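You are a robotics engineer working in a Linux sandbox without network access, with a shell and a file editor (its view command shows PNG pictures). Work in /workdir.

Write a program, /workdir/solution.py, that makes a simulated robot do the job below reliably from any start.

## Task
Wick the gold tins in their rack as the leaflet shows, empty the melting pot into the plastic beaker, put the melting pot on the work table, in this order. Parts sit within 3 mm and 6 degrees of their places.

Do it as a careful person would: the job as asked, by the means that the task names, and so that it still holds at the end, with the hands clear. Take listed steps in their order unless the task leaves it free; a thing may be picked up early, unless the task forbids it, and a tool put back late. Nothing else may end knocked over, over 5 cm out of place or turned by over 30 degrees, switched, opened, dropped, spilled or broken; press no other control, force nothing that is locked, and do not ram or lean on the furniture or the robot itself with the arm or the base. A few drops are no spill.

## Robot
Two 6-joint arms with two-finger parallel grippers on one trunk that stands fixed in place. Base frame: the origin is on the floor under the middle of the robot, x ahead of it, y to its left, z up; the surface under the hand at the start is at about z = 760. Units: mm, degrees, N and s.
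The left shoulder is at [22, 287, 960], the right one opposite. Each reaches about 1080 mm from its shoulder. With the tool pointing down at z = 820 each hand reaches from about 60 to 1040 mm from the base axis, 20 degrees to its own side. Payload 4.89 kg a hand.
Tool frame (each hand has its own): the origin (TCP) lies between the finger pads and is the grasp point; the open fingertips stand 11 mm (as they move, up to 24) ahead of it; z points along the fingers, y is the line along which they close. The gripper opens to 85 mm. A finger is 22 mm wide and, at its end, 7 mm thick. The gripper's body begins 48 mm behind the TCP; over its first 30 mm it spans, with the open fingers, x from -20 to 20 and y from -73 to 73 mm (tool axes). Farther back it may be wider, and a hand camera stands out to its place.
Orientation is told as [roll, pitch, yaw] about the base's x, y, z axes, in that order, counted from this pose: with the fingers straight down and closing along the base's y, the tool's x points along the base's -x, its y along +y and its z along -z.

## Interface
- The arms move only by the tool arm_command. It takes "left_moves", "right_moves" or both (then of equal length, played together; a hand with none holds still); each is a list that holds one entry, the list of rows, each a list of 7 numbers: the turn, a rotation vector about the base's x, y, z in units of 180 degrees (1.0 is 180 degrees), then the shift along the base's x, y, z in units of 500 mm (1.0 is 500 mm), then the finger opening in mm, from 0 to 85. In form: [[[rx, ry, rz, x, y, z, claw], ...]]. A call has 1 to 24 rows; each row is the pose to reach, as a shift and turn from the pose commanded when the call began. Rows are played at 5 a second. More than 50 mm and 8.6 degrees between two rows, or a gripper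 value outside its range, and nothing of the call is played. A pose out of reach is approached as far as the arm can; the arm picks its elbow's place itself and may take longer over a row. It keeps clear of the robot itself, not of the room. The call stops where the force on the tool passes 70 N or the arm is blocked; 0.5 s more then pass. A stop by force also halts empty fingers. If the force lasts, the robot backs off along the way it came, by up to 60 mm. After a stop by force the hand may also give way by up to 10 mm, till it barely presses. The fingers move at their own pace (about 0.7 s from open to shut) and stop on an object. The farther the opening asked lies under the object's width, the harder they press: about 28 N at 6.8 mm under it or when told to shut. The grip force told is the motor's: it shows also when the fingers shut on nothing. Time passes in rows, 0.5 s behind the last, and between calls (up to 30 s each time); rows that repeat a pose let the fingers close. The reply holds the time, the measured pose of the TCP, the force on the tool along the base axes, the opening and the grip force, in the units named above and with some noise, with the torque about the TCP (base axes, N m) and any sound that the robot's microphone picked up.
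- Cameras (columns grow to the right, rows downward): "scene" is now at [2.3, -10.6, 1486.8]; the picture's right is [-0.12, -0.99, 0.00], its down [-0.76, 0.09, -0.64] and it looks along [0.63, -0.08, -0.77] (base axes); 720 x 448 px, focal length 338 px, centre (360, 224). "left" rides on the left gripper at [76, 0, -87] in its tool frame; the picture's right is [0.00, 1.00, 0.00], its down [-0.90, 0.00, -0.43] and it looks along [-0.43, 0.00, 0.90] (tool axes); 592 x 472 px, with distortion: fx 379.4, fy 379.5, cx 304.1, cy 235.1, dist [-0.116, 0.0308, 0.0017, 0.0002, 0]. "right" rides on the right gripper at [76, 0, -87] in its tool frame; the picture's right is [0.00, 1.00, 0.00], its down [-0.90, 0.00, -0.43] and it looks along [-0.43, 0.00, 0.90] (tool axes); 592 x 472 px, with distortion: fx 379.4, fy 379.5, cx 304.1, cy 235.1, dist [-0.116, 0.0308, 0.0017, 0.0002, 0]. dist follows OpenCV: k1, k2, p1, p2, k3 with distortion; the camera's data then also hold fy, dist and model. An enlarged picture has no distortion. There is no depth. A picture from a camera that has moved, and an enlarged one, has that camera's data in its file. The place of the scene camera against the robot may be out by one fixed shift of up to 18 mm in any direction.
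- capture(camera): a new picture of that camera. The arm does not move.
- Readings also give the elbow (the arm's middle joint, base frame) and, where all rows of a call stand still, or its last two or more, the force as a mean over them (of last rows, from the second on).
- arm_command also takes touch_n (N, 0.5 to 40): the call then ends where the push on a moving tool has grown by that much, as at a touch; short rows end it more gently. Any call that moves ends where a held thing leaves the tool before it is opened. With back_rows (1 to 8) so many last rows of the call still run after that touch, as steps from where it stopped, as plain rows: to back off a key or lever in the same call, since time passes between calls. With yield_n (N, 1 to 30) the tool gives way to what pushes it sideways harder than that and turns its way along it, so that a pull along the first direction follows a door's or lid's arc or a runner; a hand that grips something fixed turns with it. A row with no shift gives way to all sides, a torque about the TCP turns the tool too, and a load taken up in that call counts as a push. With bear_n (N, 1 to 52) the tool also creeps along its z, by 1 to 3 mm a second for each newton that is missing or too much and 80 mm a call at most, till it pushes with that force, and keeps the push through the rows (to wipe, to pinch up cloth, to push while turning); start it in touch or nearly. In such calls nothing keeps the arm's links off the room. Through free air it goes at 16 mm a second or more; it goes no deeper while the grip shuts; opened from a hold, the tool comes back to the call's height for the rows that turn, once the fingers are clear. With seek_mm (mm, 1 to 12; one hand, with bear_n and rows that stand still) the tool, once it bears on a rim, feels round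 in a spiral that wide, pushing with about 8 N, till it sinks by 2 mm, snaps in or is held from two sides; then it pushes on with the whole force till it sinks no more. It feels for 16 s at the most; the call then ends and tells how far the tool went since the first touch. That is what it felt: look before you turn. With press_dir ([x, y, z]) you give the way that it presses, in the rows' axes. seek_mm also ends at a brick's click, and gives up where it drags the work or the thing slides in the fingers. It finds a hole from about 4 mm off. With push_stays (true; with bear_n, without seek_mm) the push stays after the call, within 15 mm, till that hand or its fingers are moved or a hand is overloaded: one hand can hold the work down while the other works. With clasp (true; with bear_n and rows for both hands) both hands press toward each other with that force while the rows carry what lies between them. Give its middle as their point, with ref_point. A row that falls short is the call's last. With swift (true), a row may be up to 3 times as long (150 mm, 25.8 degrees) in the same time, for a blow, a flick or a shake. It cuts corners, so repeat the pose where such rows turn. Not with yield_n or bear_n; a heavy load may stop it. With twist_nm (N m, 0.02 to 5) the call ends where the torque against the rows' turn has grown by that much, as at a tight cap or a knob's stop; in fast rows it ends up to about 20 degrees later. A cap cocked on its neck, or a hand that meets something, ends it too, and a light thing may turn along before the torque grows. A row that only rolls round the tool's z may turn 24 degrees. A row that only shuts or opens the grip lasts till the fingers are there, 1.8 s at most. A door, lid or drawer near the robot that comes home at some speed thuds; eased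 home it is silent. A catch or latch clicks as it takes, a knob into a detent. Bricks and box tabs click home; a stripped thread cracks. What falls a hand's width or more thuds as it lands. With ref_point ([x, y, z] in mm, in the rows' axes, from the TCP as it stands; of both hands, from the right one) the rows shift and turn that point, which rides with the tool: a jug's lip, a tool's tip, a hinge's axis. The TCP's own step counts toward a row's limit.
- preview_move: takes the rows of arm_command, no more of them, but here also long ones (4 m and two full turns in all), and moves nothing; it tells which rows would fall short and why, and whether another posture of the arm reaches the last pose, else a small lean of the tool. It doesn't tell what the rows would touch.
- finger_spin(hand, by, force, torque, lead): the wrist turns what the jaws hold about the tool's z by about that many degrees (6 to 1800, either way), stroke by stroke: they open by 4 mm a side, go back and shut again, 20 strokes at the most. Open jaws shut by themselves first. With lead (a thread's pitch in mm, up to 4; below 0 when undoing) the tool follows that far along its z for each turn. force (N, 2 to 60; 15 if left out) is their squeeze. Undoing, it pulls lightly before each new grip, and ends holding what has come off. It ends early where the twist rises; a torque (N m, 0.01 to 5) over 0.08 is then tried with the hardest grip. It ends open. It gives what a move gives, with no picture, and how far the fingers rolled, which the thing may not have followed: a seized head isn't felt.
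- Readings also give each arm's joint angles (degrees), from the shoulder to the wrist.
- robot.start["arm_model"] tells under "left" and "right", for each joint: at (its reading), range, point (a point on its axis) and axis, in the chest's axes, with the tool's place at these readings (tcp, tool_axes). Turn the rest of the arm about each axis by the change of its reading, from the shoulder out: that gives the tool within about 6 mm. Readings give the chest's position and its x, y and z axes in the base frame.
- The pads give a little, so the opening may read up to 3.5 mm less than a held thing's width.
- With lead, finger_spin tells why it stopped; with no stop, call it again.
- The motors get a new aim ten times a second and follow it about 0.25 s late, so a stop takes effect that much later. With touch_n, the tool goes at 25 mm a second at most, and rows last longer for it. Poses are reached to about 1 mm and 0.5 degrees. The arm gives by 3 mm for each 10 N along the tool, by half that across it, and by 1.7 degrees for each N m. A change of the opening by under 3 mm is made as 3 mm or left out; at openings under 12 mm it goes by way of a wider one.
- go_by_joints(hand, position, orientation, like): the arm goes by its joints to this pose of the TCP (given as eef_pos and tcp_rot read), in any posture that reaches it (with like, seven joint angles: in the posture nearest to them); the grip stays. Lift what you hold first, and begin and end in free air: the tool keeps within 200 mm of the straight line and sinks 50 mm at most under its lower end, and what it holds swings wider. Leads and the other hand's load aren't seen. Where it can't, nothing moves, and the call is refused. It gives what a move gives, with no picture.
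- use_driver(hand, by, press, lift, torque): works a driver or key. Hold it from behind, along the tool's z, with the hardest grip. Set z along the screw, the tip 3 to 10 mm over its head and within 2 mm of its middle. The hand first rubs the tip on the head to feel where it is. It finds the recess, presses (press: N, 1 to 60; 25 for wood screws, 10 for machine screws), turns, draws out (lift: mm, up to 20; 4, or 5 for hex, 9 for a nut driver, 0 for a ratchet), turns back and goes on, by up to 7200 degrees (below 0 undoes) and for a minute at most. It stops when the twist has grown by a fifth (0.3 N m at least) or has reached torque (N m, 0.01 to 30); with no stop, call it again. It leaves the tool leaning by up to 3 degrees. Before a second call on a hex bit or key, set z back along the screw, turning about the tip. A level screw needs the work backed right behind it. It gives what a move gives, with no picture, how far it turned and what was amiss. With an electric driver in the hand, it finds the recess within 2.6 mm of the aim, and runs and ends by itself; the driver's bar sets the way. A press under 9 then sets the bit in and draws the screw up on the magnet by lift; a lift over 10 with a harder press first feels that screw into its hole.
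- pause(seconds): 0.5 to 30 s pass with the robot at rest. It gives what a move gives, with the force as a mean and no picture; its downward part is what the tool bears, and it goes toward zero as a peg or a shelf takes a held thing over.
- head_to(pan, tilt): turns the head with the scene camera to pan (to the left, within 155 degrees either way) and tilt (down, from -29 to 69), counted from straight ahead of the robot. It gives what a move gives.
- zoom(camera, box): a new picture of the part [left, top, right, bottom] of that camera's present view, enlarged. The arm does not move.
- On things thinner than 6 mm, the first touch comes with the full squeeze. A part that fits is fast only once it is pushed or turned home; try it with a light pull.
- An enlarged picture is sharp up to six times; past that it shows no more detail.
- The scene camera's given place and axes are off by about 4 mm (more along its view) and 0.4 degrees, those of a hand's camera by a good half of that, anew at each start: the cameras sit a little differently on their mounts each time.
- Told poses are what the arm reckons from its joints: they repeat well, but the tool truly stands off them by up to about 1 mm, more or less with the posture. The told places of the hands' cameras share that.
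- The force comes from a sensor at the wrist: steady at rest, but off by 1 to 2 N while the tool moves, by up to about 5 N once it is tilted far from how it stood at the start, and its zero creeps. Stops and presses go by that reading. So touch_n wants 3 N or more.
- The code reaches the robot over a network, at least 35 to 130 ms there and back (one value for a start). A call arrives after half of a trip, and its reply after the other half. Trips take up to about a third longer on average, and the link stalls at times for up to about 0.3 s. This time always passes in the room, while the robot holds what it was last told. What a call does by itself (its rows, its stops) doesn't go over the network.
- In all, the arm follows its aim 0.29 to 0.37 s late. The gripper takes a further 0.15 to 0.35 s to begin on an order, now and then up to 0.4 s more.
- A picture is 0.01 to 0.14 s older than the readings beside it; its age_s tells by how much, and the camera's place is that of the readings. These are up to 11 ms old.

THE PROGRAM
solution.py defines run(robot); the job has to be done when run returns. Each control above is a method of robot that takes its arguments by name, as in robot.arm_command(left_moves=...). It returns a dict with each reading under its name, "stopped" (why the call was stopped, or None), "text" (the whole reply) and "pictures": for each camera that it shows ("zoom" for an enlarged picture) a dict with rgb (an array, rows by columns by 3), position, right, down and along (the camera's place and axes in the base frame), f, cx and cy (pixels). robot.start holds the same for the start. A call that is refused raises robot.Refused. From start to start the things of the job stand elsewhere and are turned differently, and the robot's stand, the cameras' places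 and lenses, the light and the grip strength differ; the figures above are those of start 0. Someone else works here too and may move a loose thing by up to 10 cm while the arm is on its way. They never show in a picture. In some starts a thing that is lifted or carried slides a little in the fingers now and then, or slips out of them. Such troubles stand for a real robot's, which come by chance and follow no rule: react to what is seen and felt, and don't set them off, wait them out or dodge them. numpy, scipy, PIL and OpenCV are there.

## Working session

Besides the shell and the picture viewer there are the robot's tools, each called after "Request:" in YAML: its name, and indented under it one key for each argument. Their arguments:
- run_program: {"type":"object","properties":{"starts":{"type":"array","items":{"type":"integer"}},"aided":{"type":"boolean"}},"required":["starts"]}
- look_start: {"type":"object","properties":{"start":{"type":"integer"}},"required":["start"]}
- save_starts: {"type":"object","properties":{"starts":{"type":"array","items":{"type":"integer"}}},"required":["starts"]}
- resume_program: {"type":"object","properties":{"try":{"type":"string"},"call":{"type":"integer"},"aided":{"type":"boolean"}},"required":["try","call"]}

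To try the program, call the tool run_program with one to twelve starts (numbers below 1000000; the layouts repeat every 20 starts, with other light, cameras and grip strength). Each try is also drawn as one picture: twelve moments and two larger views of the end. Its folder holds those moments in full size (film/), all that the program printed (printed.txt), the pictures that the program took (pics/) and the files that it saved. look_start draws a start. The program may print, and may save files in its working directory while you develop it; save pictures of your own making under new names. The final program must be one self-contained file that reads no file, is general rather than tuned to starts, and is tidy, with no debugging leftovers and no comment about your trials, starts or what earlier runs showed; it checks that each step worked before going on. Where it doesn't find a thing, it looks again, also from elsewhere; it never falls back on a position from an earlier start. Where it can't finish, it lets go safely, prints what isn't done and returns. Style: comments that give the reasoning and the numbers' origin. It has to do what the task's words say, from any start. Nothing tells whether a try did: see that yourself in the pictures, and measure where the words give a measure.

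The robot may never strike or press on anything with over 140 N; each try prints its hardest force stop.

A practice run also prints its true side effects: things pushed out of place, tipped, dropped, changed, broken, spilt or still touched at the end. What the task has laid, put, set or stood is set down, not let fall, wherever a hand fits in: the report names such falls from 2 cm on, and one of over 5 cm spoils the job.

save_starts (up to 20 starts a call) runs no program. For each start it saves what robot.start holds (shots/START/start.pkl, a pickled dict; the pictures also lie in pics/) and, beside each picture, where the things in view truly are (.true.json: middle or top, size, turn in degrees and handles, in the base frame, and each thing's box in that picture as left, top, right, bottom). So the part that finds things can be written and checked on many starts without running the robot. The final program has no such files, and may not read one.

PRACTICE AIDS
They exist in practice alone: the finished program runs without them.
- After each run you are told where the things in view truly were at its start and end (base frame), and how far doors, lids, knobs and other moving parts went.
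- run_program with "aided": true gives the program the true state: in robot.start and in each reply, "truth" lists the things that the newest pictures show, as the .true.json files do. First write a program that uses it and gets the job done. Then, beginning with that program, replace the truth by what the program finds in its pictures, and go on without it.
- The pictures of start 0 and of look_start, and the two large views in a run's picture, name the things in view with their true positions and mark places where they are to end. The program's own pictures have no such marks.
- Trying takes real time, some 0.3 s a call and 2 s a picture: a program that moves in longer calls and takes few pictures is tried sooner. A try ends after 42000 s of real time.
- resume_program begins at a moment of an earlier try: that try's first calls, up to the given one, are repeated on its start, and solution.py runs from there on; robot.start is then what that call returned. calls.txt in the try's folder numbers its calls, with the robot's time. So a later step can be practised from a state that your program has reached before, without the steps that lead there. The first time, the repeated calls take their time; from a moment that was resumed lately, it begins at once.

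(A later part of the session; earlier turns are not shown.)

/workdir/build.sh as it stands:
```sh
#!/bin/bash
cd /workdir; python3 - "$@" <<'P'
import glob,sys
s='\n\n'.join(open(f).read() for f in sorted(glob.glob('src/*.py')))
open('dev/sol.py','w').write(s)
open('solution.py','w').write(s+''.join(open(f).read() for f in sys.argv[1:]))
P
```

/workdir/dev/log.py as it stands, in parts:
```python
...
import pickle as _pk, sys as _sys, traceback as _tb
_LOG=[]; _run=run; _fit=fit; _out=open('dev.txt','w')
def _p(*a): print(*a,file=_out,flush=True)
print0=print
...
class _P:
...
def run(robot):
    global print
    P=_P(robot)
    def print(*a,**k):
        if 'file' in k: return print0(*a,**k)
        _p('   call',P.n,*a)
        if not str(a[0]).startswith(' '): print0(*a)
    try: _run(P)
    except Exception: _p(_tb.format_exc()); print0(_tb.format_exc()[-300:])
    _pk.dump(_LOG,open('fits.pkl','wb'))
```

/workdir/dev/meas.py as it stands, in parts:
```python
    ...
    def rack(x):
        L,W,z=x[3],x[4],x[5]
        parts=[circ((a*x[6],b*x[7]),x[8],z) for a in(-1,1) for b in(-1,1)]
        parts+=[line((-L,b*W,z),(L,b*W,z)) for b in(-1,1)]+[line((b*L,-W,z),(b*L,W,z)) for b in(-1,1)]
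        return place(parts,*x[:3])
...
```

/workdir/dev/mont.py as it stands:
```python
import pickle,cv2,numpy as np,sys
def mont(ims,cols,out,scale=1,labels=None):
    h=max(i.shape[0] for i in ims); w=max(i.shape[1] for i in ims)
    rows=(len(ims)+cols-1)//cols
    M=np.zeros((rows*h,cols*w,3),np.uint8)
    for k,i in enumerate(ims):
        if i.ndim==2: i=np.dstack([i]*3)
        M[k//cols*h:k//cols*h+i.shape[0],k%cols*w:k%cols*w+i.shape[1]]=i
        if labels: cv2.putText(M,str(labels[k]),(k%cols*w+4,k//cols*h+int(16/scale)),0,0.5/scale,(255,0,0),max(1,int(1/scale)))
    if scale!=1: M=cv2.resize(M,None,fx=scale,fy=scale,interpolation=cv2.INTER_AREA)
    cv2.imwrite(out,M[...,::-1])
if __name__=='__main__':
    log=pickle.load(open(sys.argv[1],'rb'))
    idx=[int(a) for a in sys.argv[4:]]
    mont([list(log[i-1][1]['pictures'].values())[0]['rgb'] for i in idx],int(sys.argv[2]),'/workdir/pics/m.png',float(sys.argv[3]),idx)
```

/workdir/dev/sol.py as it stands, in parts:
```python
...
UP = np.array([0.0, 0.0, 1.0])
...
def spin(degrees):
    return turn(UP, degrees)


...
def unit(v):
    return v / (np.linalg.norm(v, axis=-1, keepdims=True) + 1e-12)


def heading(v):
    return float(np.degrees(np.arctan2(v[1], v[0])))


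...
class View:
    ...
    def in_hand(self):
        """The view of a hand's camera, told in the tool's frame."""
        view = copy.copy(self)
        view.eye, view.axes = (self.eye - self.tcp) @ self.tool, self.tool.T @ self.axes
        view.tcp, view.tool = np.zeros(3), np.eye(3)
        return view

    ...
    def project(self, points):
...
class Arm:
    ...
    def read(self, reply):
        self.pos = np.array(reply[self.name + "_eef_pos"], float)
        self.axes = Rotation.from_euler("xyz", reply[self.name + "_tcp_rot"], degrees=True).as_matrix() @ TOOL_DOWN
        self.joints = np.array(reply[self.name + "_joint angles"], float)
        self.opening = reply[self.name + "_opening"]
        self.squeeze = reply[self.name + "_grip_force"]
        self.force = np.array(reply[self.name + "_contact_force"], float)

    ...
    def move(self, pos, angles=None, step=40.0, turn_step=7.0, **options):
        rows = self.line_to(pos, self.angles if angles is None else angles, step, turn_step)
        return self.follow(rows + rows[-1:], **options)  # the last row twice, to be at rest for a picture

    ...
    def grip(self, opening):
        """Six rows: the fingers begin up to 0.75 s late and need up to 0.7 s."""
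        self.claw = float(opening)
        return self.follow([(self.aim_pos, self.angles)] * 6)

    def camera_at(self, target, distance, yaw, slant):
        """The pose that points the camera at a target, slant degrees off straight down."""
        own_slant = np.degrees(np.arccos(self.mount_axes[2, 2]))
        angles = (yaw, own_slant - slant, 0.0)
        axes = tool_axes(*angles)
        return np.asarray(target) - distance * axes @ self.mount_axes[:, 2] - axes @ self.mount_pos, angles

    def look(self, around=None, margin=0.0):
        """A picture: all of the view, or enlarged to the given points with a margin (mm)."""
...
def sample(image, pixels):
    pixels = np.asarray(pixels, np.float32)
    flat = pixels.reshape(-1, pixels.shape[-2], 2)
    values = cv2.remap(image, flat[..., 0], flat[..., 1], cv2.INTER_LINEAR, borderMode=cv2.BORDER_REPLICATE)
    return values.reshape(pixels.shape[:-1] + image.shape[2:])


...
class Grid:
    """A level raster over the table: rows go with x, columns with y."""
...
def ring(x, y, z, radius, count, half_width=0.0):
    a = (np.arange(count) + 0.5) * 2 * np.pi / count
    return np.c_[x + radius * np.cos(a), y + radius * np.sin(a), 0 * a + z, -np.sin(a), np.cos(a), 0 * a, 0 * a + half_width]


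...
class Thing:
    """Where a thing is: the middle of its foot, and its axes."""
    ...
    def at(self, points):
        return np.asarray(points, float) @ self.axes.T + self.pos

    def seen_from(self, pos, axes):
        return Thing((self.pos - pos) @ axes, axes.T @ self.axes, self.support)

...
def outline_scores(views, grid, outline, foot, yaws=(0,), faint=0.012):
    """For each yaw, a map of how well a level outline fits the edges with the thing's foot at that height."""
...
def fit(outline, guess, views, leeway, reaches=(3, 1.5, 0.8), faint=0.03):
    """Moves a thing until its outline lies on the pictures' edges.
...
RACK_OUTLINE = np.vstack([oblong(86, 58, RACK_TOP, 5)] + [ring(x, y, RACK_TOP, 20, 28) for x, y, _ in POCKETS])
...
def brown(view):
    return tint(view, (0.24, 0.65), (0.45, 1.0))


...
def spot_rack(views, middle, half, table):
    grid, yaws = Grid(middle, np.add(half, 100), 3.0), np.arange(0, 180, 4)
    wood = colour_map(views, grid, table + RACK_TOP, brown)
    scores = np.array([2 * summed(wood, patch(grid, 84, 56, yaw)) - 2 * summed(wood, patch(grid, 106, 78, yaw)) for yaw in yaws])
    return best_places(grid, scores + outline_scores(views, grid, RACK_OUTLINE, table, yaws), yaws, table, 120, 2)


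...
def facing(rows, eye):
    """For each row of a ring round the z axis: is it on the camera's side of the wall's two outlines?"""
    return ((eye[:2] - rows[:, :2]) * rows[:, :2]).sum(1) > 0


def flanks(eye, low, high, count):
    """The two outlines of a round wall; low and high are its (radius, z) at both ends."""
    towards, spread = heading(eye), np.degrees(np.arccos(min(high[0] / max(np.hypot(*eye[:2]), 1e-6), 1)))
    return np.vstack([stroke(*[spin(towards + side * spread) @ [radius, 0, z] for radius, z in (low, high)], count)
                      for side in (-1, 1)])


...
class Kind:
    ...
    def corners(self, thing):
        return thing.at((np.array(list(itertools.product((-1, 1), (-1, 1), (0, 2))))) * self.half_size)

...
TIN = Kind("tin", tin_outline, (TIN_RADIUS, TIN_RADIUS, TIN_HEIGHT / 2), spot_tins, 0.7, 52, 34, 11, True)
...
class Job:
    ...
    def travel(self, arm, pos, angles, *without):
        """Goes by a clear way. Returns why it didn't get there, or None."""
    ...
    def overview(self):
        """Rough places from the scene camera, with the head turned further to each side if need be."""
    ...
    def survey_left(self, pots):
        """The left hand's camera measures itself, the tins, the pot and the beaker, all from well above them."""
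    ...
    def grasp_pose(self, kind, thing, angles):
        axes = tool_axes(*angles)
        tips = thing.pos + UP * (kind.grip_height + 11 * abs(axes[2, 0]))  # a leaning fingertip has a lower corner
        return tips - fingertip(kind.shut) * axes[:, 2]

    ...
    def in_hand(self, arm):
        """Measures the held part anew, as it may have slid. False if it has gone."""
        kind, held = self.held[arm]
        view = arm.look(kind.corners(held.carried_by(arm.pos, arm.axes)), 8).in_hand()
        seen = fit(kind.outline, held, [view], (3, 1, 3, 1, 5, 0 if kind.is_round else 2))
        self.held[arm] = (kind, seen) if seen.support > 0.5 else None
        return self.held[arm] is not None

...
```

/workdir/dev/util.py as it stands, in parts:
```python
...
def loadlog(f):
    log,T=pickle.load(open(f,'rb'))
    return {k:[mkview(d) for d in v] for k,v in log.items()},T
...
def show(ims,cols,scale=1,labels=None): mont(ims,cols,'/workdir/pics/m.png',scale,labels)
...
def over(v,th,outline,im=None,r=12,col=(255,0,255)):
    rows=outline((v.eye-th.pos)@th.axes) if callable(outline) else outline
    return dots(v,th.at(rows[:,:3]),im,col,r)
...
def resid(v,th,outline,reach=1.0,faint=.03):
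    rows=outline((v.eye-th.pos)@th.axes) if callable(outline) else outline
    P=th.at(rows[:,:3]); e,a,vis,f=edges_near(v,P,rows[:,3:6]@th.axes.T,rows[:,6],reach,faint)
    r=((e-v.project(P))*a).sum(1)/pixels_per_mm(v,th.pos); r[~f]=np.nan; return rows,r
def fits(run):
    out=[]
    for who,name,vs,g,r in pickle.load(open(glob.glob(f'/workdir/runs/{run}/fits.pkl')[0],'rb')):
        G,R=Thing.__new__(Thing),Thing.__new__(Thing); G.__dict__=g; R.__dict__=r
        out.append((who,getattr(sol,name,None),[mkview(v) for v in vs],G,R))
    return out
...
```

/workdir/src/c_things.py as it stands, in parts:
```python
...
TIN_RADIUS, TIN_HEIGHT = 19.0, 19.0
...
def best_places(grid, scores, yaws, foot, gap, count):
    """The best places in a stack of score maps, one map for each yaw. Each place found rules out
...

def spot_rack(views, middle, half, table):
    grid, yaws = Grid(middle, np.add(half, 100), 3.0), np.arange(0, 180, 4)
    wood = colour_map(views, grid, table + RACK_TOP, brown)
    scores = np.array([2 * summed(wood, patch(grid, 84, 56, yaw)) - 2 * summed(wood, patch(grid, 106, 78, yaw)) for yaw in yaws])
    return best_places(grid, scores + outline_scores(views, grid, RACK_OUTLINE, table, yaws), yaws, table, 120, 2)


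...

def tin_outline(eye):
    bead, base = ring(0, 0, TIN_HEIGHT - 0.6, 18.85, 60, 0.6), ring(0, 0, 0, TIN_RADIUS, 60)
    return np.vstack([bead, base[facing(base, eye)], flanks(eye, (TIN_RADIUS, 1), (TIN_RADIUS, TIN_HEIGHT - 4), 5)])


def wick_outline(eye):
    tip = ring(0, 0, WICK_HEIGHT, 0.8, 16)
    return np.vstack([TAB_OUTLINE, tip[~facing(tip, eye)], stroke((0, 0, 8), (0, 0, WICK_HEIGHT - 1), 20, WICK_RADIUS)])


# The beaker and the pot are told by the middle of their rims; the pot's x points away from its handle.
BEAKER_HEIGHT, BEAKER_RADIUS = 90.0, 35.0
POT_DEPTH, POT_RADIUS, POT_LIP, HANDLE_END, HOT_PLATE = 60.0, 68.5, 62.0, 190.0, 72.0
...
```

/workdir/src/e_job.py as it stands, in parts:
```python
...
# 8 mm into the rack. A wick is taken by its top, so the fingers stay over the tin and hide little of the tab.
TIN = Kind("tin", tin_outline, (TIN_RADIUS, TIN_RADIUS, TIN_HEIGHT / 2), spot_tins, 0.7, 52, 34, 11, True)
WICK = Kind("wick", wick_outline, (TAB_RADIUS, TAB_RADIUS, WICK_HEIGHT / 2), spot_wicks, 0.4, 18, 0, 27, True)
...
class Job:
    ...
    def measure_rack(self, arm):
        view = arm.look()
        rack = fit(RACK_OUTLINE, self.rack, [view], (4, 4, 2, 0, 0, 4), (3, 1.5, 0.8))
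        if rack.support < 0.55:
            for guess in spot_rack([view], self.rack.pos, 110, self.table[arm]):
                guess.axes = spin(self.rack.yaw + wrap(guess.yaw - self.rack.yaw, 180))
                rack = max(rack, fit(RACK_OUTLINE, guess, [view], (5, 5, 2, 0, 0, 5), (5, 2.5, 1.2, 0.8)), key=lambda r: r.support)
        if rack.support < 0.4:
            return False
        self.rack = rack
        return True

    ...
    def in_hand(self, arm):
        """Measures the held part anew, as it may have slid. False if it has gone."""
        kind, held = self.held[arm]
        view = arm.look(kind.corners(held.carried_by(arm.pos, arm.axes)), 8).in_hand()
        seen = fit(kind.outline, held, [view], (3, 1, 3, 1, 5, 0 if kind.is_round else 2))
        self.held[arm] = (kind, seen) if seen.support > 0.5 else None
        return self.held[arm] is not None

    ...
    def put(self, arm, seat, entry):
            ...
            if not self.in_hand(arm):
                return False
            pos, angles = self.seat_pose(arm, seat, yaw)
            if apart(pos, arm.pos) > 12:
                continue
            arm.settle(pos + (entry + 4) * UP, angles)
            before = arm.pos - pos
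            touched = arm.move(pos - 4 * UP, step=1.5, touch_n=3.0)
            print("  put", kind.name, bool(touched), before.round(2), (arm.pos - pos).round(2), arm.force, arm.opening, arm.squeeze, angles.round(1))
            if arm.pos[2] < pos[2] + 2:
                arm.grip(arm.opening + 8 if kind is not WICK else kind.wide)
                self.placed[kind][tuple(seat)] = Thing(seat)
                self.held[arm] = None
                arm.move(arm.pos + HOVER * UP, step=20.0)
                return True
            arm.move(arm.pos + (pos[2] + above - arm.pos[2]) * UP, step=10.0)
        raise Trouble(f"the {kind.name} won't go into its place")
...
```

View /workdir/pics/m.png

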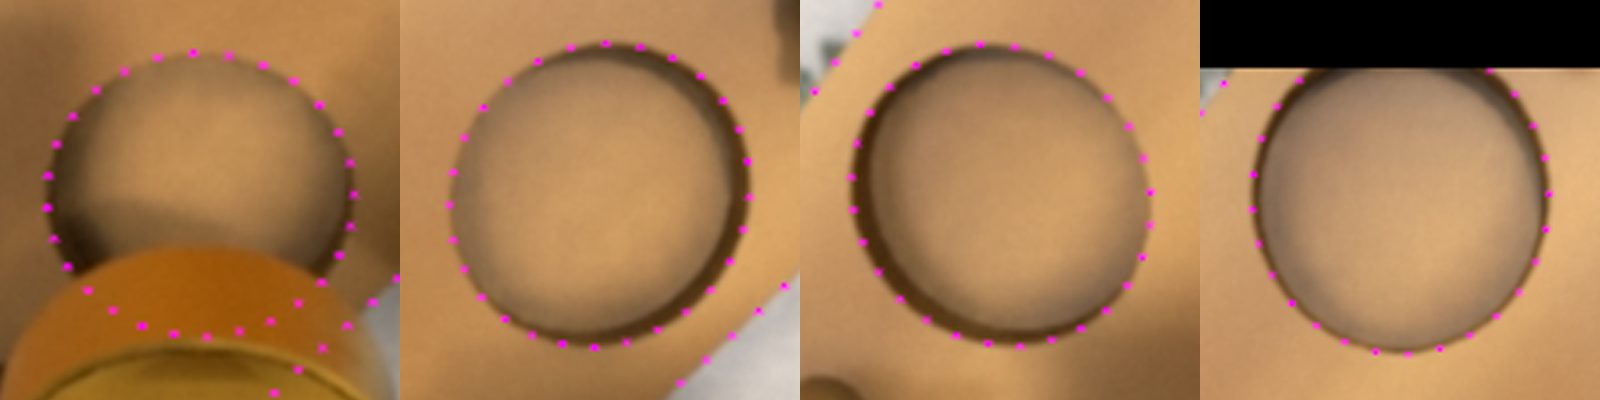

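```bash
cd /workdir; cat > dev/exp1.py <<'E'

def run(robot):
    import pickle
    job=Job(robot); job.survey_left(job.overview()); A=job.left
    log={}; info={}
    def see(tag,*a):
        log.setdefault(tag,[]).append({k:x for k,x in A.look(*a).__dict__.items() if k!='cache'})
    t=min(job.loose[TIN],key=lambda t:t.pos[0]); A.claw=85
    for yaw in(-135,-45,45,135):
        job.travel(A,*A.camera_at(t.pos+10*UP,170,yaw,33)); see('round',TIN.corners(t),8)
    for yaw in(135,45,-45,-135):
        job.travel(A,*A.camera_at(job.rack.pos+20*UP,200,yaw,25)); see('rack')
    A.claw=52; ang=(0,0,0); p=job.grasp_pose(TIN,t,ang)
    job.travel(A,p+70*UP,ang); see('seq',TIN.corners(t),8)
    A.move(p+35*UP,step=10); see('seq',TIN.corners(t),8)
    A.move(p,step=5,touch_n=4); see('seq',TIN.corners(t),8)
    A.grip(34); see('seq',TIN.corners(t),8); print(A.opening,A.squeeze,A.force)
    A.move(p+70*UP,step=20); see('seq',TIN.corners(t)+70*UP,8)
    for o in(32,29,25,0):
        A.grip(o); print(o,A.opening,A.squeeze,A.force)
    see('seq',TIN.corners(t)+70*UP,8)
    A.move(p,step=5,touch_n=4); A.grip(50); A.move(p+70*UP,step=20)
    pickle.dump((log,dict(t=t.pos,rack=(job.rack.pos,job.rack.yaw),table=job.table[A],err=A.camera_error)),open('log.pkl','wb'))
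E
./build.sh dev/exp1.py
```

```text
(no output)
```

Request:
run_program:
  starts: [0,2]
  aided: true

```text
start 0: the program ran to its end; ended at 124 s after 55 calls; force stops 0; side effects: none; picture: runs/015_start0/film.png
truly, at the start (base frame, mm): wicking rack middle [471.0, -126.0, 790.0], turned 137.0 degrees; gold tealight tin middle [491.0, 116.0, 773.0], turned -90.0 degrees; gold tealight tin middle [512.0, 23.0, 773.0], turned -125.0 degrees; gold tealight tin middle [432.0, 132.0, 773.0], turned -157.0 degrees; gold tealight tin middle [419.0, 44.0, 773.0], turned -90.0 degrees; tabbed wick middle [540.0, -317.0, 780.0], turned -88.0 degrees; tabbed wick middle [359.0, -425.0, 780.0], turned -7.0 degrees; tabbed wick middle [362.0, -381.0, 780.0], turned 40.0 degrees; tabbed wick middle [360.0, -296.0, 780.0], turned 105.0 degrees; wick bar middle [455.0, -335.0, 779.0], turned -90.0 degrees; wick bar middle [505.0, -335.0, 779.0], turned -90.0 degrees; melting pot middle [760.0, 220.0, 864.0], turned -110.0 degrees; plastic beaker middle [740.0, 40.0, 816.0], turned 63.0 degrees; work table top [765.0, -422.0, 760.0], turned -90.0 degrees; tin board middle [455.0, 80.0, 764.0], turned -90.0 degrees; wicking leaflet middle [526.0, -664.0, 893.0], turned -81.0 degrees
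truly, at the end (base frame, mm): wicking rack middle [471.0, -126.0, 790.0], turned 137.0 degrees; gold tealight tin middle [491.0, 116.0, 773.0], turned -90.0 degrees; gold tealight tin middle [512.0, 23.0, 773.0], turned -125.0 degrees; gold tealight tin middle [432.0, 132.0, 773.0], turned -157.0 degrees; gold tealight tin middle [461.0, 49.0, 773.0], turned -91.0 degrees; tabbed wick middle [540.0, -317.0, 780.0], turned -88.0 degrees; tabbed wick middle [359.0, -425.0, 780.0], turned -7.0 degrees; tabbed wick middle [362.0, -381.0, 780.0], turned 40.0 degrees; tabbed wick middle [360.0, -296.0, 780.0], turned 105.0 degrees; wick bar middle [455.0, -335.0, 779.0], turned -90.0 degrees; wick bar middle [505.0, -335.0, 779.0], turned -90.0 degrees; melting pot middle [760.0, 220.0, 864.0], turned -110.0 degrees; plastic beaker middle [740.0, 40.0, 816.0], turned 63.0 degrees; work table top [765.0, -422.0, 760.0], turned -90.0 degrees; tin board middle [455.0, 80.0, 764.0], turned -90.0 degrees; paper tissue middle [673.0, -87.0, 762.0], its own corners [[695.0, -42.0, 760.0], [691.0, -41.0, 761.0], [690.0, -41.0, 761.0], [694.0, -43.0, 762.0]], 29% lying open
truly, parts that move: heat dial turns from 0 (shut) to 180 (open) degrees: 0 at the start, 0 to 0 on the way, 0 at the end; power strip switch turns from -12 (shut) to 12 (open) degrees: 12 at the start, 12 to 12 on the way, 12 at the end
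34.4 0.0 [ 0.1  0.8 -0.1]
32 31.3 0.0 [-0.3  0.1 -0.5]
29 28.5 0.1 [-0.2 -0.1 -0.7]
25 25.1 0.1 [-0.2  0.2 -0.8]
0 0.0 21.0 [-0.6  0.3 -0.7]

start 2: the program ran to its end; ended at 122 s after 55 calls; force stops 0; side effects: wk tin4 broken; picture: runs/015_start2/film.png
truly, at the start (base frame, mm): wicking rack middle [457.0, -124.0, 790.0], turned -77.0 degrees; gold tealight tin middle [482.0, 117.0, 773.0], turned -7.0 degrees; gold tealight tin middle [484.0, 30.0, 773.0], turned -35.0 degrees; gold tealight tin middle [403.0, 113.0, 773.0], turned -93.0 degrees; gold tealight tin middle [400.0, 41.0, 773.0], turned -93.0 degrees; tabbed wick middle [360.0, -401.0, 780.0], turned -155.0 degrees; tabbed wick middle [361.0, -346.0, 780.0], turned 150.0 degrees; tabbed wick middle [541.0, -310.0, 780.0], turned 57.0 degrees; tabbed wick middle [541.0, -419.0, 780.0], turned -138.0 degrees; wick bar middle [455.0, -335.0, 779.0], turned -90.0 degrees; wick bar middle [505.0, -335.0, 779.0], turned -90.0 degrees; melting pot middle [793.0, 225.0, 864.0], turned -103.0 degrees; plastic beaker middle [602.0, 47.0, 805.0], turned -24.0 degrees; work table top [765.0, -423.0, 760.0], turned -90.0 degrees; tin board middle [437.0, 75.0, 764.0], turned -93.0 degrees; wick board middle [450.0, -335.0, 767.0], turned -90.0 degrees
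truly, at the end (base frame, mm): wicking rack middle [457.0, -124.0, 790.0], turned -77.0 degrees; gold tealight tin middle [482.0, 117.0, 773.0], turned -7.0 degrees; gold tealight tin middle [484.0, 30.0, 773.0], turned -35.0 degrees; gold tealight tin middle [403.0, 113.0, 773.0], turned -93.0 degrees; gold tealight tin middle [400.0, 41.0, 773.0], turned -93.0 degrees; tabbed wick middle [360.0, -401.0, 780.0], turned -155.0 degrees; tabbed wick middle [361.0, -346.0, 780.0], turned 150.0 degrees; tabbed wick middle [541.0, -310.0, 780.0], turned 57.0 degrees; tabbed wick middle [541.0, -419.0, 780.0], turned -138.0 degrees; wick bar middle [455.0, -335.0, 779.0], turned -90.0 degrees; wick bar middle [505.0, -335.0, 779.0], turned -90.0 degrees; melting pot middle [793.0, 225.0, 864.0], turned -103.0 degrees; plastic beaker middle [602.0, 47.0, 805.0], turned -24.0 degrees; work table top [765.0, -423.0, 760.0], turned -90.0 degrees; tin board middle [437.0, 75.0, 764.0], turned -93.0 degrees; paper tissue middle [673.0, -87.0, 762.0], its own corners [[695.0, -42.0, 760.0], [691.0, -41.0, 761.0], [690.0, -41.0, 761.0], [694.0, -43.0, 762.0]], 29% lying open
truly, parts that move: power strip switch turns from -12 (shut) to 12 (open) degrees: 12 at the start, 12 to 12 on the way, 12 at the end
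37.4 14.2 [-0.1  0.2  0.9]
32 37.1 21.9 [-0.1  0.5  0. ]
29 35.1 23.0 [-0.7  0.2  0. ]
25 33.9 33.5 [-0.4  0.1  0.3]
0 33.9 33.1 [-0.4  0.7  0.2]
```

```bash
cd /workdir; cd dev; cat > t9.py <<'E'
from util import *
log,I=loadlog('../runs/015_start2/log.pkl'); print(I)
def mk(rb,zb,r0,hw=.6):
    def o(eye):
        bead,base=ring(0,0,zb,rb,60,hw),ring(0,0,0,r0,60)
        return np.vstack([bead,base[facing(base,eye)],flanks(eye,(r0,1),(r0,15),5)])
    return o
t=fit(tin_outline,Thing(I['t']),log['round'],(3,3,3,0,0,0)); print(t.pos,t.support)
ims=[]
for v in log['round'][:2]+log['seq'][2:4]:
    e=(v.eye-t.pos); h=np.radians(heading(e))
    for z in (18.4,0.0):
        a,r=np.meshgrid(h+np.linspace(-np.pi,np.pi,800),np.arange(20.5,16.5,-.025))
        P=t.at(np.dstack([r*np.cos(a),r*np.sin(a),0*a+z])); im=np.clip(sample(v.rgb,v.project(P))*1.4,0,255).astype(np.uint8)
        for rr in (17,18,19,20): im[int((20.5-rr)/.025),::6]=(0,255,255)
        ims.append(im)
show(ims,2)
for v in log['round']+log['seq'][:4]:
    n=fit(tin_outline,t,[v],(3,3,3,0,0,0),(1.5,.8)); print(n.pos-t.pos,round(n.support,2),(n.pos-t.pos)@v.tool)
for v in log['seq'][2:]:
    n=fit(tin_outline,t.seen_from(log['seq'][2].tcp,log['seq'][2].tool),[v.in_hand()],(3,3,3,3,3,0),(1.5,.8)); print(n.pos,round(n.support,2),v.tcp)
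r=spot_rack(log['rack'][:1],I['rack'][0],30,760)[0]; r=fit(RACK_OUTLINE,r,log['rack'],(4,4,2,0,0,4)); print(r.pos,r.yaw)
for v in log['rack']:
    n=fit(RACK_OUTLINE,r,[v],(3,3,3,0,0,3),(1.5,.8)); print(n.pos-r.pos,round(n.support,2),(n.pos-r.pos)@v.tool,round(n.yaw-r.yaw,2))
E
python3 t9.py
```

```text
{'t': array([401.08,  41.43, 764.05]), 'rack': (array([ 466., -126.,  760.]), 104.0), 'table': np.float64(759.2150393194255), 'err': array([-2.33, -1.26,  0.83, -0.06, -0.08,  0.29])}
[401.24  41.55 763.41] 0.7838541666666666
[0.03 0.28 0.25] 0.79 [ 0.19 -0.17 -0.28]
[-0.08 -0.    0.17] 0.78 [ 0.03 -0.06 -0.17]
[-0.22 -0.38  0.32] 0.78 [ 0.37 -0.12 -0.37]
[ 0.02  0.19 -0.08] 0.92 [-0.11 -0.15  0.1 ]
[-0.03 -0.17  0.62] 0.77 [ 0.03 -0.18 -0.62]
[-0.36 -0.05  0.49] 0.75 [ 0.35 -0.05 -0.49]
[-0.13 -0.06  0.38] 0.78 [ 0.13 -0.06 -0.38]
[ 0.86  0.43 -0.78] 0.76 [-0.85  0.43  0.78]
[-0.73  0.08 34.82] 0.97 [400.84  41.47 798.1 ]
[-1.37  0.6  35.74] 0.99 [400.84  41.45 798.2 ]
[-1.42  0.52 35.69] 0.99 [400.52  41.52 868.18]
[-2.41 -0.42 37.33] 0.52 [400.52  41.52 868.08]
[409.33   5.1  761.59] 92.25033321478305
[ 0.83 -0.43  1.34] 0.21 [ 0.71 -0.29 -1.44] 0.38
[-1.02  0.23 -1.59] 0.22 [0.54 0.89 1.59] 0.78
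[ 0.49  0.07 -0.46] 0.28 [-0.3   0.39  0.46] 0.12
[-0.36  0.35 -0.97] 0.23 [-0.01 -0.5   0.97] -0.4
```

View /workdir/pics/m.png

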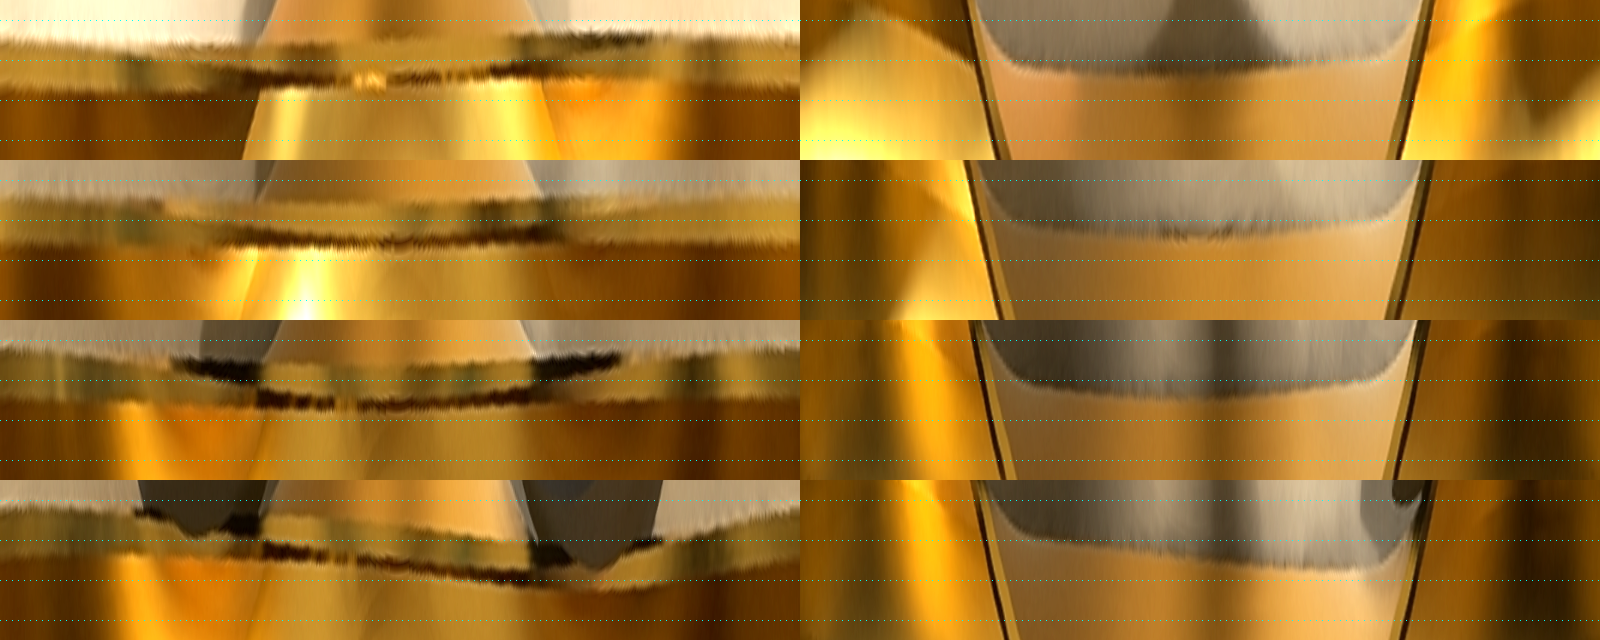

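```bash
cd /workdir/dev; cat > t9.py <<'E'
from util import *
log,I=loadlog('../runs/015_start2/log.pkl')
def mk(rb,zb,z0,hw=.55):
    def o(eye):
        bead,base=ring(0,0,zb,rb,60,hw),ring(0,0,z0,19,60)
        return np.vstack([bead,base[facing(base,eye)],flanks(eye,(19,2),(19,15),5)])
    return o
for P in [(18.85,18.4,0),(19,18.5,.6),(19,18.7,.6),(18.95,18.6,.8),(19,18.6,1.0),(19,19,.8)]:
    o=mk(*P)
    t=fit(o,Thing(I['t']),log['round'],(3,3,3,0,0,0)); 
    S=[(fit(o,t,[v],(3,3,3,0,0,0),(1.5,.8)).pos-t.pos)@v.tool for v in log['round']+log['seq'][:3]]
    g=t.seen_from(log['seq'][2].tcp,log['seq'][2].tool)
    H=[fit(o,g,[v.in_hand()],(3,1,3,1,5,0),(1.5,.8)) for v in log['seq'][2:5]]
    R=[]
    for v in log['round']+log['seq'][2:3]:
        rows,r=resid(v,t,o,.7); c=unit(rows[:60,:2])@unit((v.eye-t.pos)[:2]); R.append([np.nanmedian(x) for x in(r[:60][c<-.6],r[:60][np.abs(c)<.4],r[:60][c>.6],r[60:-10],r[-10:-5],r[-5:])])
    print(P,t.pos,round(t.support,2),np.mean(S,0),'hand',*[np.r_[h.pos-g.pos,np.degrees(Rotation.from_matrix(h.axes@g.axes.T).as_rotvec())[1]] for h in H],'\n     ',np.mean(R,0))
r=fit(RACK_OUTLINE,Thing([458,-123.5,759],spin(103.2)),log['rack'],(4,4,2,0,0,4)); print(r.pos,r.yaw)
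for v in log['rack']:
    n=fit(RACK_OUTLINE,r,[v],(3,3,3,0,0,3),(1.5,.8)); rows,res=resid(v,r,RACK_OUTLINE); print(n.pos-r.pos,round(n.support,2),(n.pos-r.pos)@v.tool,round(n.yaw-r.yaw,2),np.nanmedian(res[:-112]).round(2),np.nanmedian(res[-112:]).round(2))
print(spot_rack(log['rack'][:1],I['rack'][0],30,760)[0].__dict__)
v=log['rack'][0]; show([v.rgb,brown(v)*255,log['rack'][2].rgb,brown(log['rack'][2])*255],4,.7)
E
python3 t9.py
```

```text
(18.85, 18.4, 0) [401.25  41.55 763.4 ] 0.79 [ 0.13 -0.11 -0.29] hand [-0.47 -0.04  0.14 -0.72] [-1.1   0.48  1.04 -1.06] [-1.15  0.4   1.02 -1.18] 
      [-0.03 -0.09 -0.08  0.25 -0.06  0.02]
(19, 18.5, 0.6) [401.26  41.51 763.21] 0.9 [-0.31 -0.09  0.48] hand [-0.3  -0.01  0.15  0.06] [-0.79  0.5   0.9  -0.14] [-0.79  0.38  0.8  -0.24] 
      [ 0.03  0.05  0.12  0.12 -0.06  0.02]
(19, 18.7, 0.6) [401.26  41.53 763.04] 0.85 [-0.37 -0.09  0.6 ] hand [-0.44 -0.02  0.3  -0.09] [-0.94  0.49  1.07 -0.29] [-0.96  0.39  1.   -0.4 ] 
      [ 0.05  0.06  0.11  0.19 -0.06  0.02]
(18.95, 18.6, 0.8) [401.25  41.5  763.11] 0.93 [-0.15 -0.09  0.17] hand [-0.19  0.   -0.03 -0.03] [-0.71  0.51  0.75 -0.24] [-0.69  0.37  0.62 -0.33] 
      [-0.01  0.01  0.07  0.09 -0.05  0.02]
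(19, 18.6, 1.0) [401.26  41.5  763.06] 0.9 [-0.19 -0.08  0.26] hand [-0.09  0.   -0.07  0.29] [-0.6   0.51  0.68  0.05] [-0.54  0.35  0.5  -0.01] 
      [-0.01  0.04  0.15  0.03 -0.05  0.02]
(19, 19, 0.8) [401.27  41.54 762.75] 0.83 [-0.39 -0.09  0.64] hand [-0.5  -0.03  0.37 -0.16] [-1.01  0.48  1.14 -0.36] [-1.05  0.39  1.1  -0.5 ] 
      [ 0.05  0.06  0.11  0.21 -0.06  0.03]
[ 457.93 -123.22  758.99] 103.24340813020905
[ 0.59 -0.51  1.5 ] 0.32 [ 0.57 -0.05 -1.58] -0.62 0.16 0.65
[-0.04 -0.03  0.26] 0.92 [ 0.05  0.01 -0.26] 0.05 -0.13 0.05
[-0.01 -0.16 -0.08] 0.98 [-0.11 -0.12  0.08] -0.03 0.02 0.06
[-0.05  0.11 -0.15] 0.97 [ 0.04 -0.12  0.15] -0.02 0.05 0.11
{'pos': array([409.,   6., 760.]), 'axes': array([[-0.03, -1.  ,  0.  ],
       [ 1.  , -0.03,  0.  ],
       [ 0.  ,  0.  ,  1.  ]]), 'support': 0.22942297160625458}
```

View /workdir/pics/m.png

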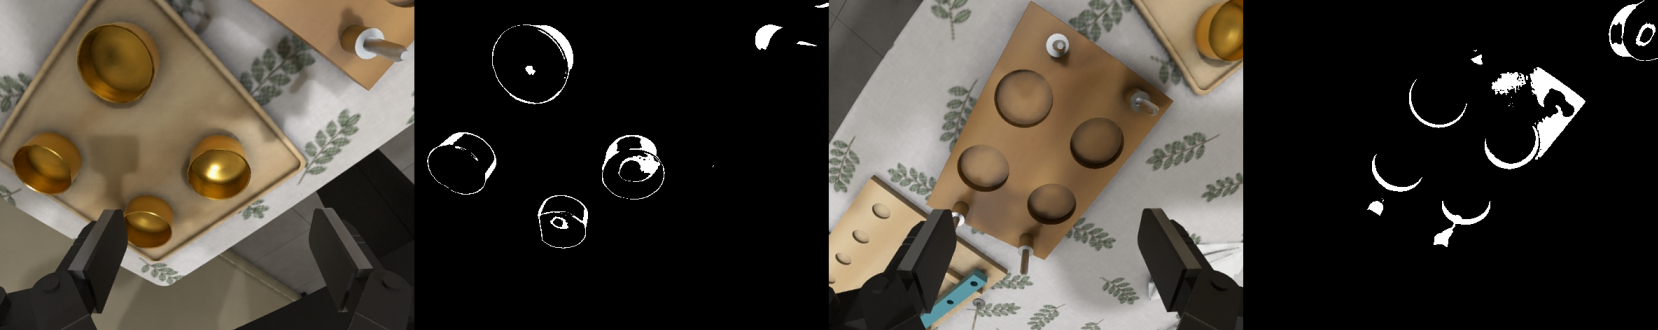

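```bash
cd /workdir/dev; cat > t10.py <<'E'
exec(open('t9.py').read().split('for P in')[0])
o=mk(18.95,18.55,.85)
t=fit(o,Thing(I['t']),log['round'],(3,3,3,0,0,0)); g=t.seen_from(log['seq'][2].tcp,log['seq'][2].tool)
ims=[]
for k in (2,3,4):
    v=log['seq'][k].in_hand(); h=fit(o,g,[v],(0,2,0,0,0,0),(1.5,.8)); rows,r=resid(v,h,o,.7)
    print(h.pos-g.pos); print(np.round(r[:60],1)); print(np.round(r[60:],1))
    ims.append(np.clip(over(v,h,o,r=10)*1.3,0,255).astype(np.uint8))
show(ims[:2],2,1.4)
E
python3 t10.py
```

```text
[0.   0.01 0.  ]
[-0.2 -0.2 -0.2 -0.2 -0.2 -0.1 -0.1 -0.1 -0.1 -0.1 -0.1 -0.   0.  -0.1 -0.1 -0.1 -0.   0.   0.   0.1  0.1  0.1  0.2  0.2  0.2  0.2  0.2  0.3  0.3  0.3  0.3  0.2  0.2
  0.2  0.2  0.2  0.2  0.1  0.1  0.1  0.1  0.1  0.  -0.  -0.1 -0.1 -0.1 -0.  -0.1 -0.1 -0.1 -0.1 -0.1 -0.1 -0.2 -0.2 -0.2 -0.2 -0.2 -0.2]
[ 0.1  0.1  0.1  0.1  0.1  0.1  0.2  0.2  0.2  0.2  0.2  0.2  0.2  0.2  0.2  0.2  0.2  0.2  0.2  0.1  0.1  0.1  0.1  0.   0.   0.   0.   0.1 -0.2  0.3 -0.  -0.  -0.1
  0.2 -0.2]
[0.   0.37 0.  ]
[-0.1 -0.1 -0.1 -0.1 -0.1 -0.1 -0.   0.   0.   0.   nan  nan  nan  nan  nan  nan  nan  nan  nan  nan  0.2  0.2  0.2  0.1  0.2  0.1  0.1  0.2  0.2  0.2  0.2  0.2  0.2
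  0.2  0.2  0.3  0.3  0.3  0.4  0.4  0.4  nan  nan  nan  nan  nan  nan  nan  nan  0.2  0.3  0.2  0.2  0.1  0.1  0.  -0.  -0.1 -0.1 -0.1]
[ 0.2  0.2  0.2  0.1  0.1  0.1  0.2  0.1  0.1  0.1  0.1  0.1  0.2  0.1  0.2  0.2  0.2  0.3  0.3  0.3  0.4  0.4  0.4  0.4  0.4 -0.1 -0.1  nan  nan  nan  0.3  0.3 -0.4
  nan  nan]
[0.   0.22 0.  ]
[-0.1 -0.2 -0.2 -0.1 -0.1 -0.1 -0.1 -0.  -0.  -0.  -0.1  nan  nan  nan  nan  nan  nan  nan  nan  nan -0.   0.   0.   0.   0.1  0.1  0.1  0.1  0.2  0.2  0.2  0.2  0.2
  0.3  0.3  0.4  0.4  0.5  0.5  0.   0.5  nan  nan  nan  nan  nan  nan  nan  nan  0.3  0.1  0.1  0.  -0.  -0.1 -0.1 -0.1 -0.1 -0.2 -0.1]
[ 0.2  0.1  0.1  0.1  0.1  0.1  0.1  0.1  0.1  0.1  0.1  0.1  0.2  0.2  0.3  0.3  0.3  0.4  0.4  0.4  0.5  0.5  0.6  0.6  0.7 -0.1 -0.1  nan  nan  nan  0.6 -0.6 -0.3
  nan  nan]
```

View /workdir/pics/m.png

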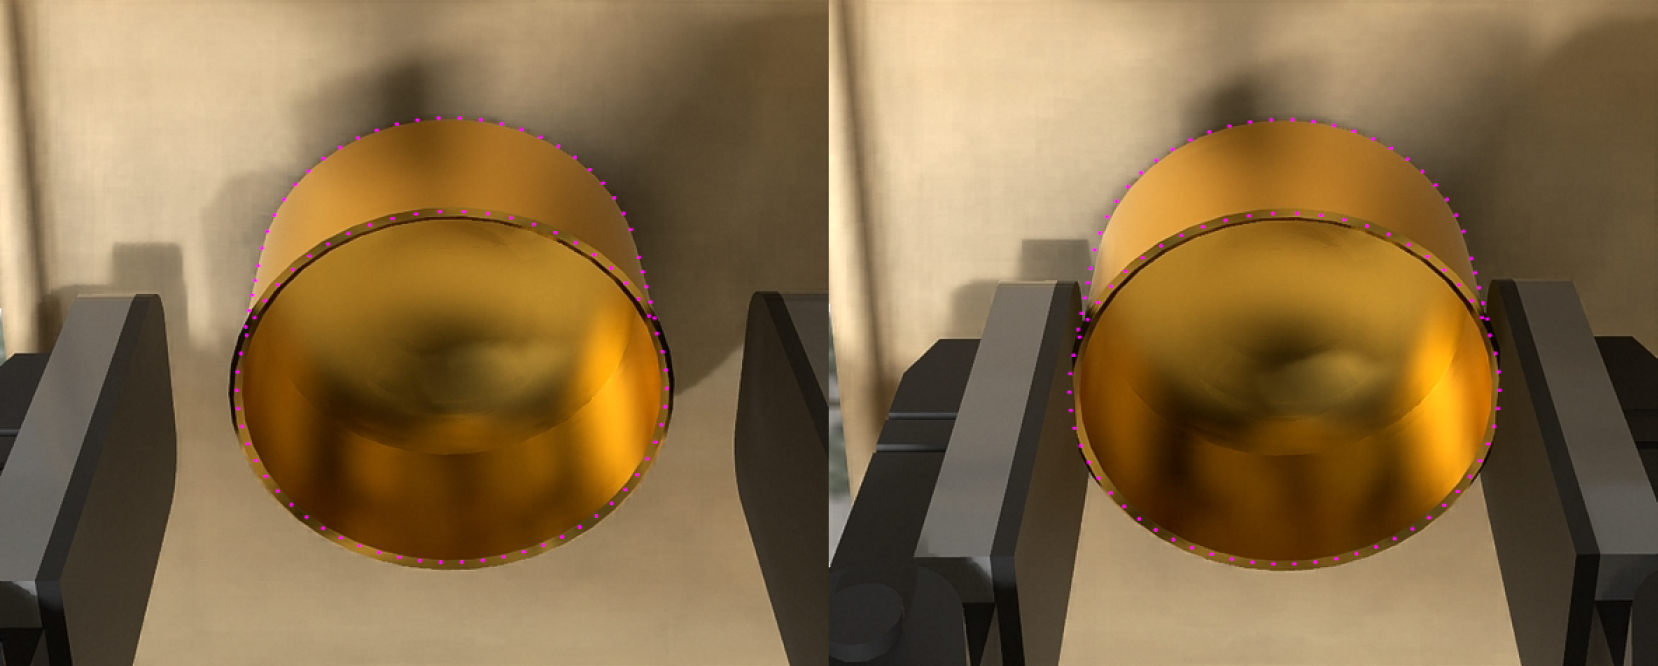

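```bash
cd /workdir; python3 - <<'E'
s=open('src/c_things.py').read()
i=s.index('def tin_outline'); j=s.index('def wick_outline')
s=s[:i]+'''def tin_outline(eye):
    bead, base = ring(0, 0, TIN_HEIGHT - 0.45, TIN_RADIUS, 80, 0.55), ring(0, 0, 1, TIN_RADIUS, 80)
    return np.vstack([bead, base[facing(base, eye)], flanks(eye, (TIN_RADIUS, 2), (TIN_RADIUS, TIN_HEIGHT - 4), 5)])


def held_tin_outline(eye):
    """Only the near and far arcs: the jaws press the sides in, which would make the tin seem farther off."""
    rows = tin_outline(eye)
    return rows[np.abs(rows[:, :3] @ unit(np.cross(UP, eye))) < 11]


'''+s[j:]
s=s.replace('''def spot_rack(views, middle, half, table):
    grid, yaws = Grid(middle, np.add(half, 100), 3.0), np.arange(0, 180, 4)
''','''def spot_rack_edges(views, middle, half, table):
    """For a hand's camera, in which the wood's sheen can wash out its colour."""
    grid, yaws = Grid(middle, np.add(half, 100), 2.0), np.arange(0, 180, 2)
    return best_places(grid, outline_scores(views, grid, RACK_OUTLINE, table, yaws), yaws, table, 20, 2)


def spot_rack(views, middle, half, table):
    """For the scene camera, whose place is too uncertain for the edges alone."""
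    grid, yaws = Grid(middle, np.add(half, 100), 3.0), np.arange(0, 180, 4)
''')
open('src/c_things.py','w').write(s)
s=open('src/e_job.py').read()
s=s.replace("0.7, 52, 34, 11","0.7, 52, 35, 11").replace("for guess in spot_rack([view]","for guess in spot_rack_edges([view]")
s=s.replace("seen = fit(kind.outline, held, [view]","seen = fit(held_tin_outline if kind is TIN else kind.outline, held, [view]")
s=s.replace('''before.round(2), (arm.pos - pos).round(2)''','''before.round(1), (arm.pos - pos).round(1)''')
open('src/e_job.py','w').write(s)
s=open('dev/log.py').read()
s=s.replace("_LOG=[];","np.set_printoptions(suppress=True); _LOG=[];").replace("print0(_tb.format_exc()[-300:])","print0(_tb.format_exc()[-100:])")
open('dev/log.py','w').write(s)
E
./build.sh dev/log.py; cd dev; python3 - <<'E'
from util import *
for run in('013*','014_start0','014_start2'):
  F=fits(run)
  for i,(who,o,vs,g,t) in enumerate(F):
    if who=='close_look':
        n=fit(o,g,vs,(3,3,1.5,0,0,0)); cl=n.pos-t.pos; g2=F[i+1][3]; v=F[i+1][2]; h=fit(held_tin_outline,g2,v,(3,1,3,1,5,0))
        print(run,n.pos,round(n.support,2),h.pos,h.pos-g2.pos-cl@vs[0].tool,np.degrees(Rotation.from_matrix(h.axes@g2.axes.T).as_rotvec()),round(h.support,2))
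E
```

```text
013* [431.32 131.75 761.69] 0.91 [-0.13 -0.49 34.93] [-0.13 -0.6  -0.88] [ 0.03  0.32 -0.  ] 1.0
013* [490.38 115.66 761.61] 0.93 [-0.85 -0.54 34.96] [-0.28 -0.64 -0.82] [-0.01  0.24 -0.  ] 1.0
013* [511.23  22.78 761.54] 0.92 [ 0.41 -0.55 33.66] [ 0.12 -0.62 -1.1 ] [-0.05  0.43  0.  ] 1.0
013* [418.17  42.96 761.69] 0.97 [-0.35 -0.63 34.27] [-0.2  -0.65 -1.04] [ 0.09  0.38 -0.  ] 1.0
014_start0 [431.26 131.8  762.36] 0.9 [-0.69 -0.49 35.02] [-0.15 -0.48 -0.71] [-0.05  0.31  0.  ] 1.0
014_start2 [484.96  30.77 762.71] 0.94 [-0.12  0.56 35.14] [-0.3   0.54 -0.35] [ 0.15  0.27 -0.  ] 1.0
```

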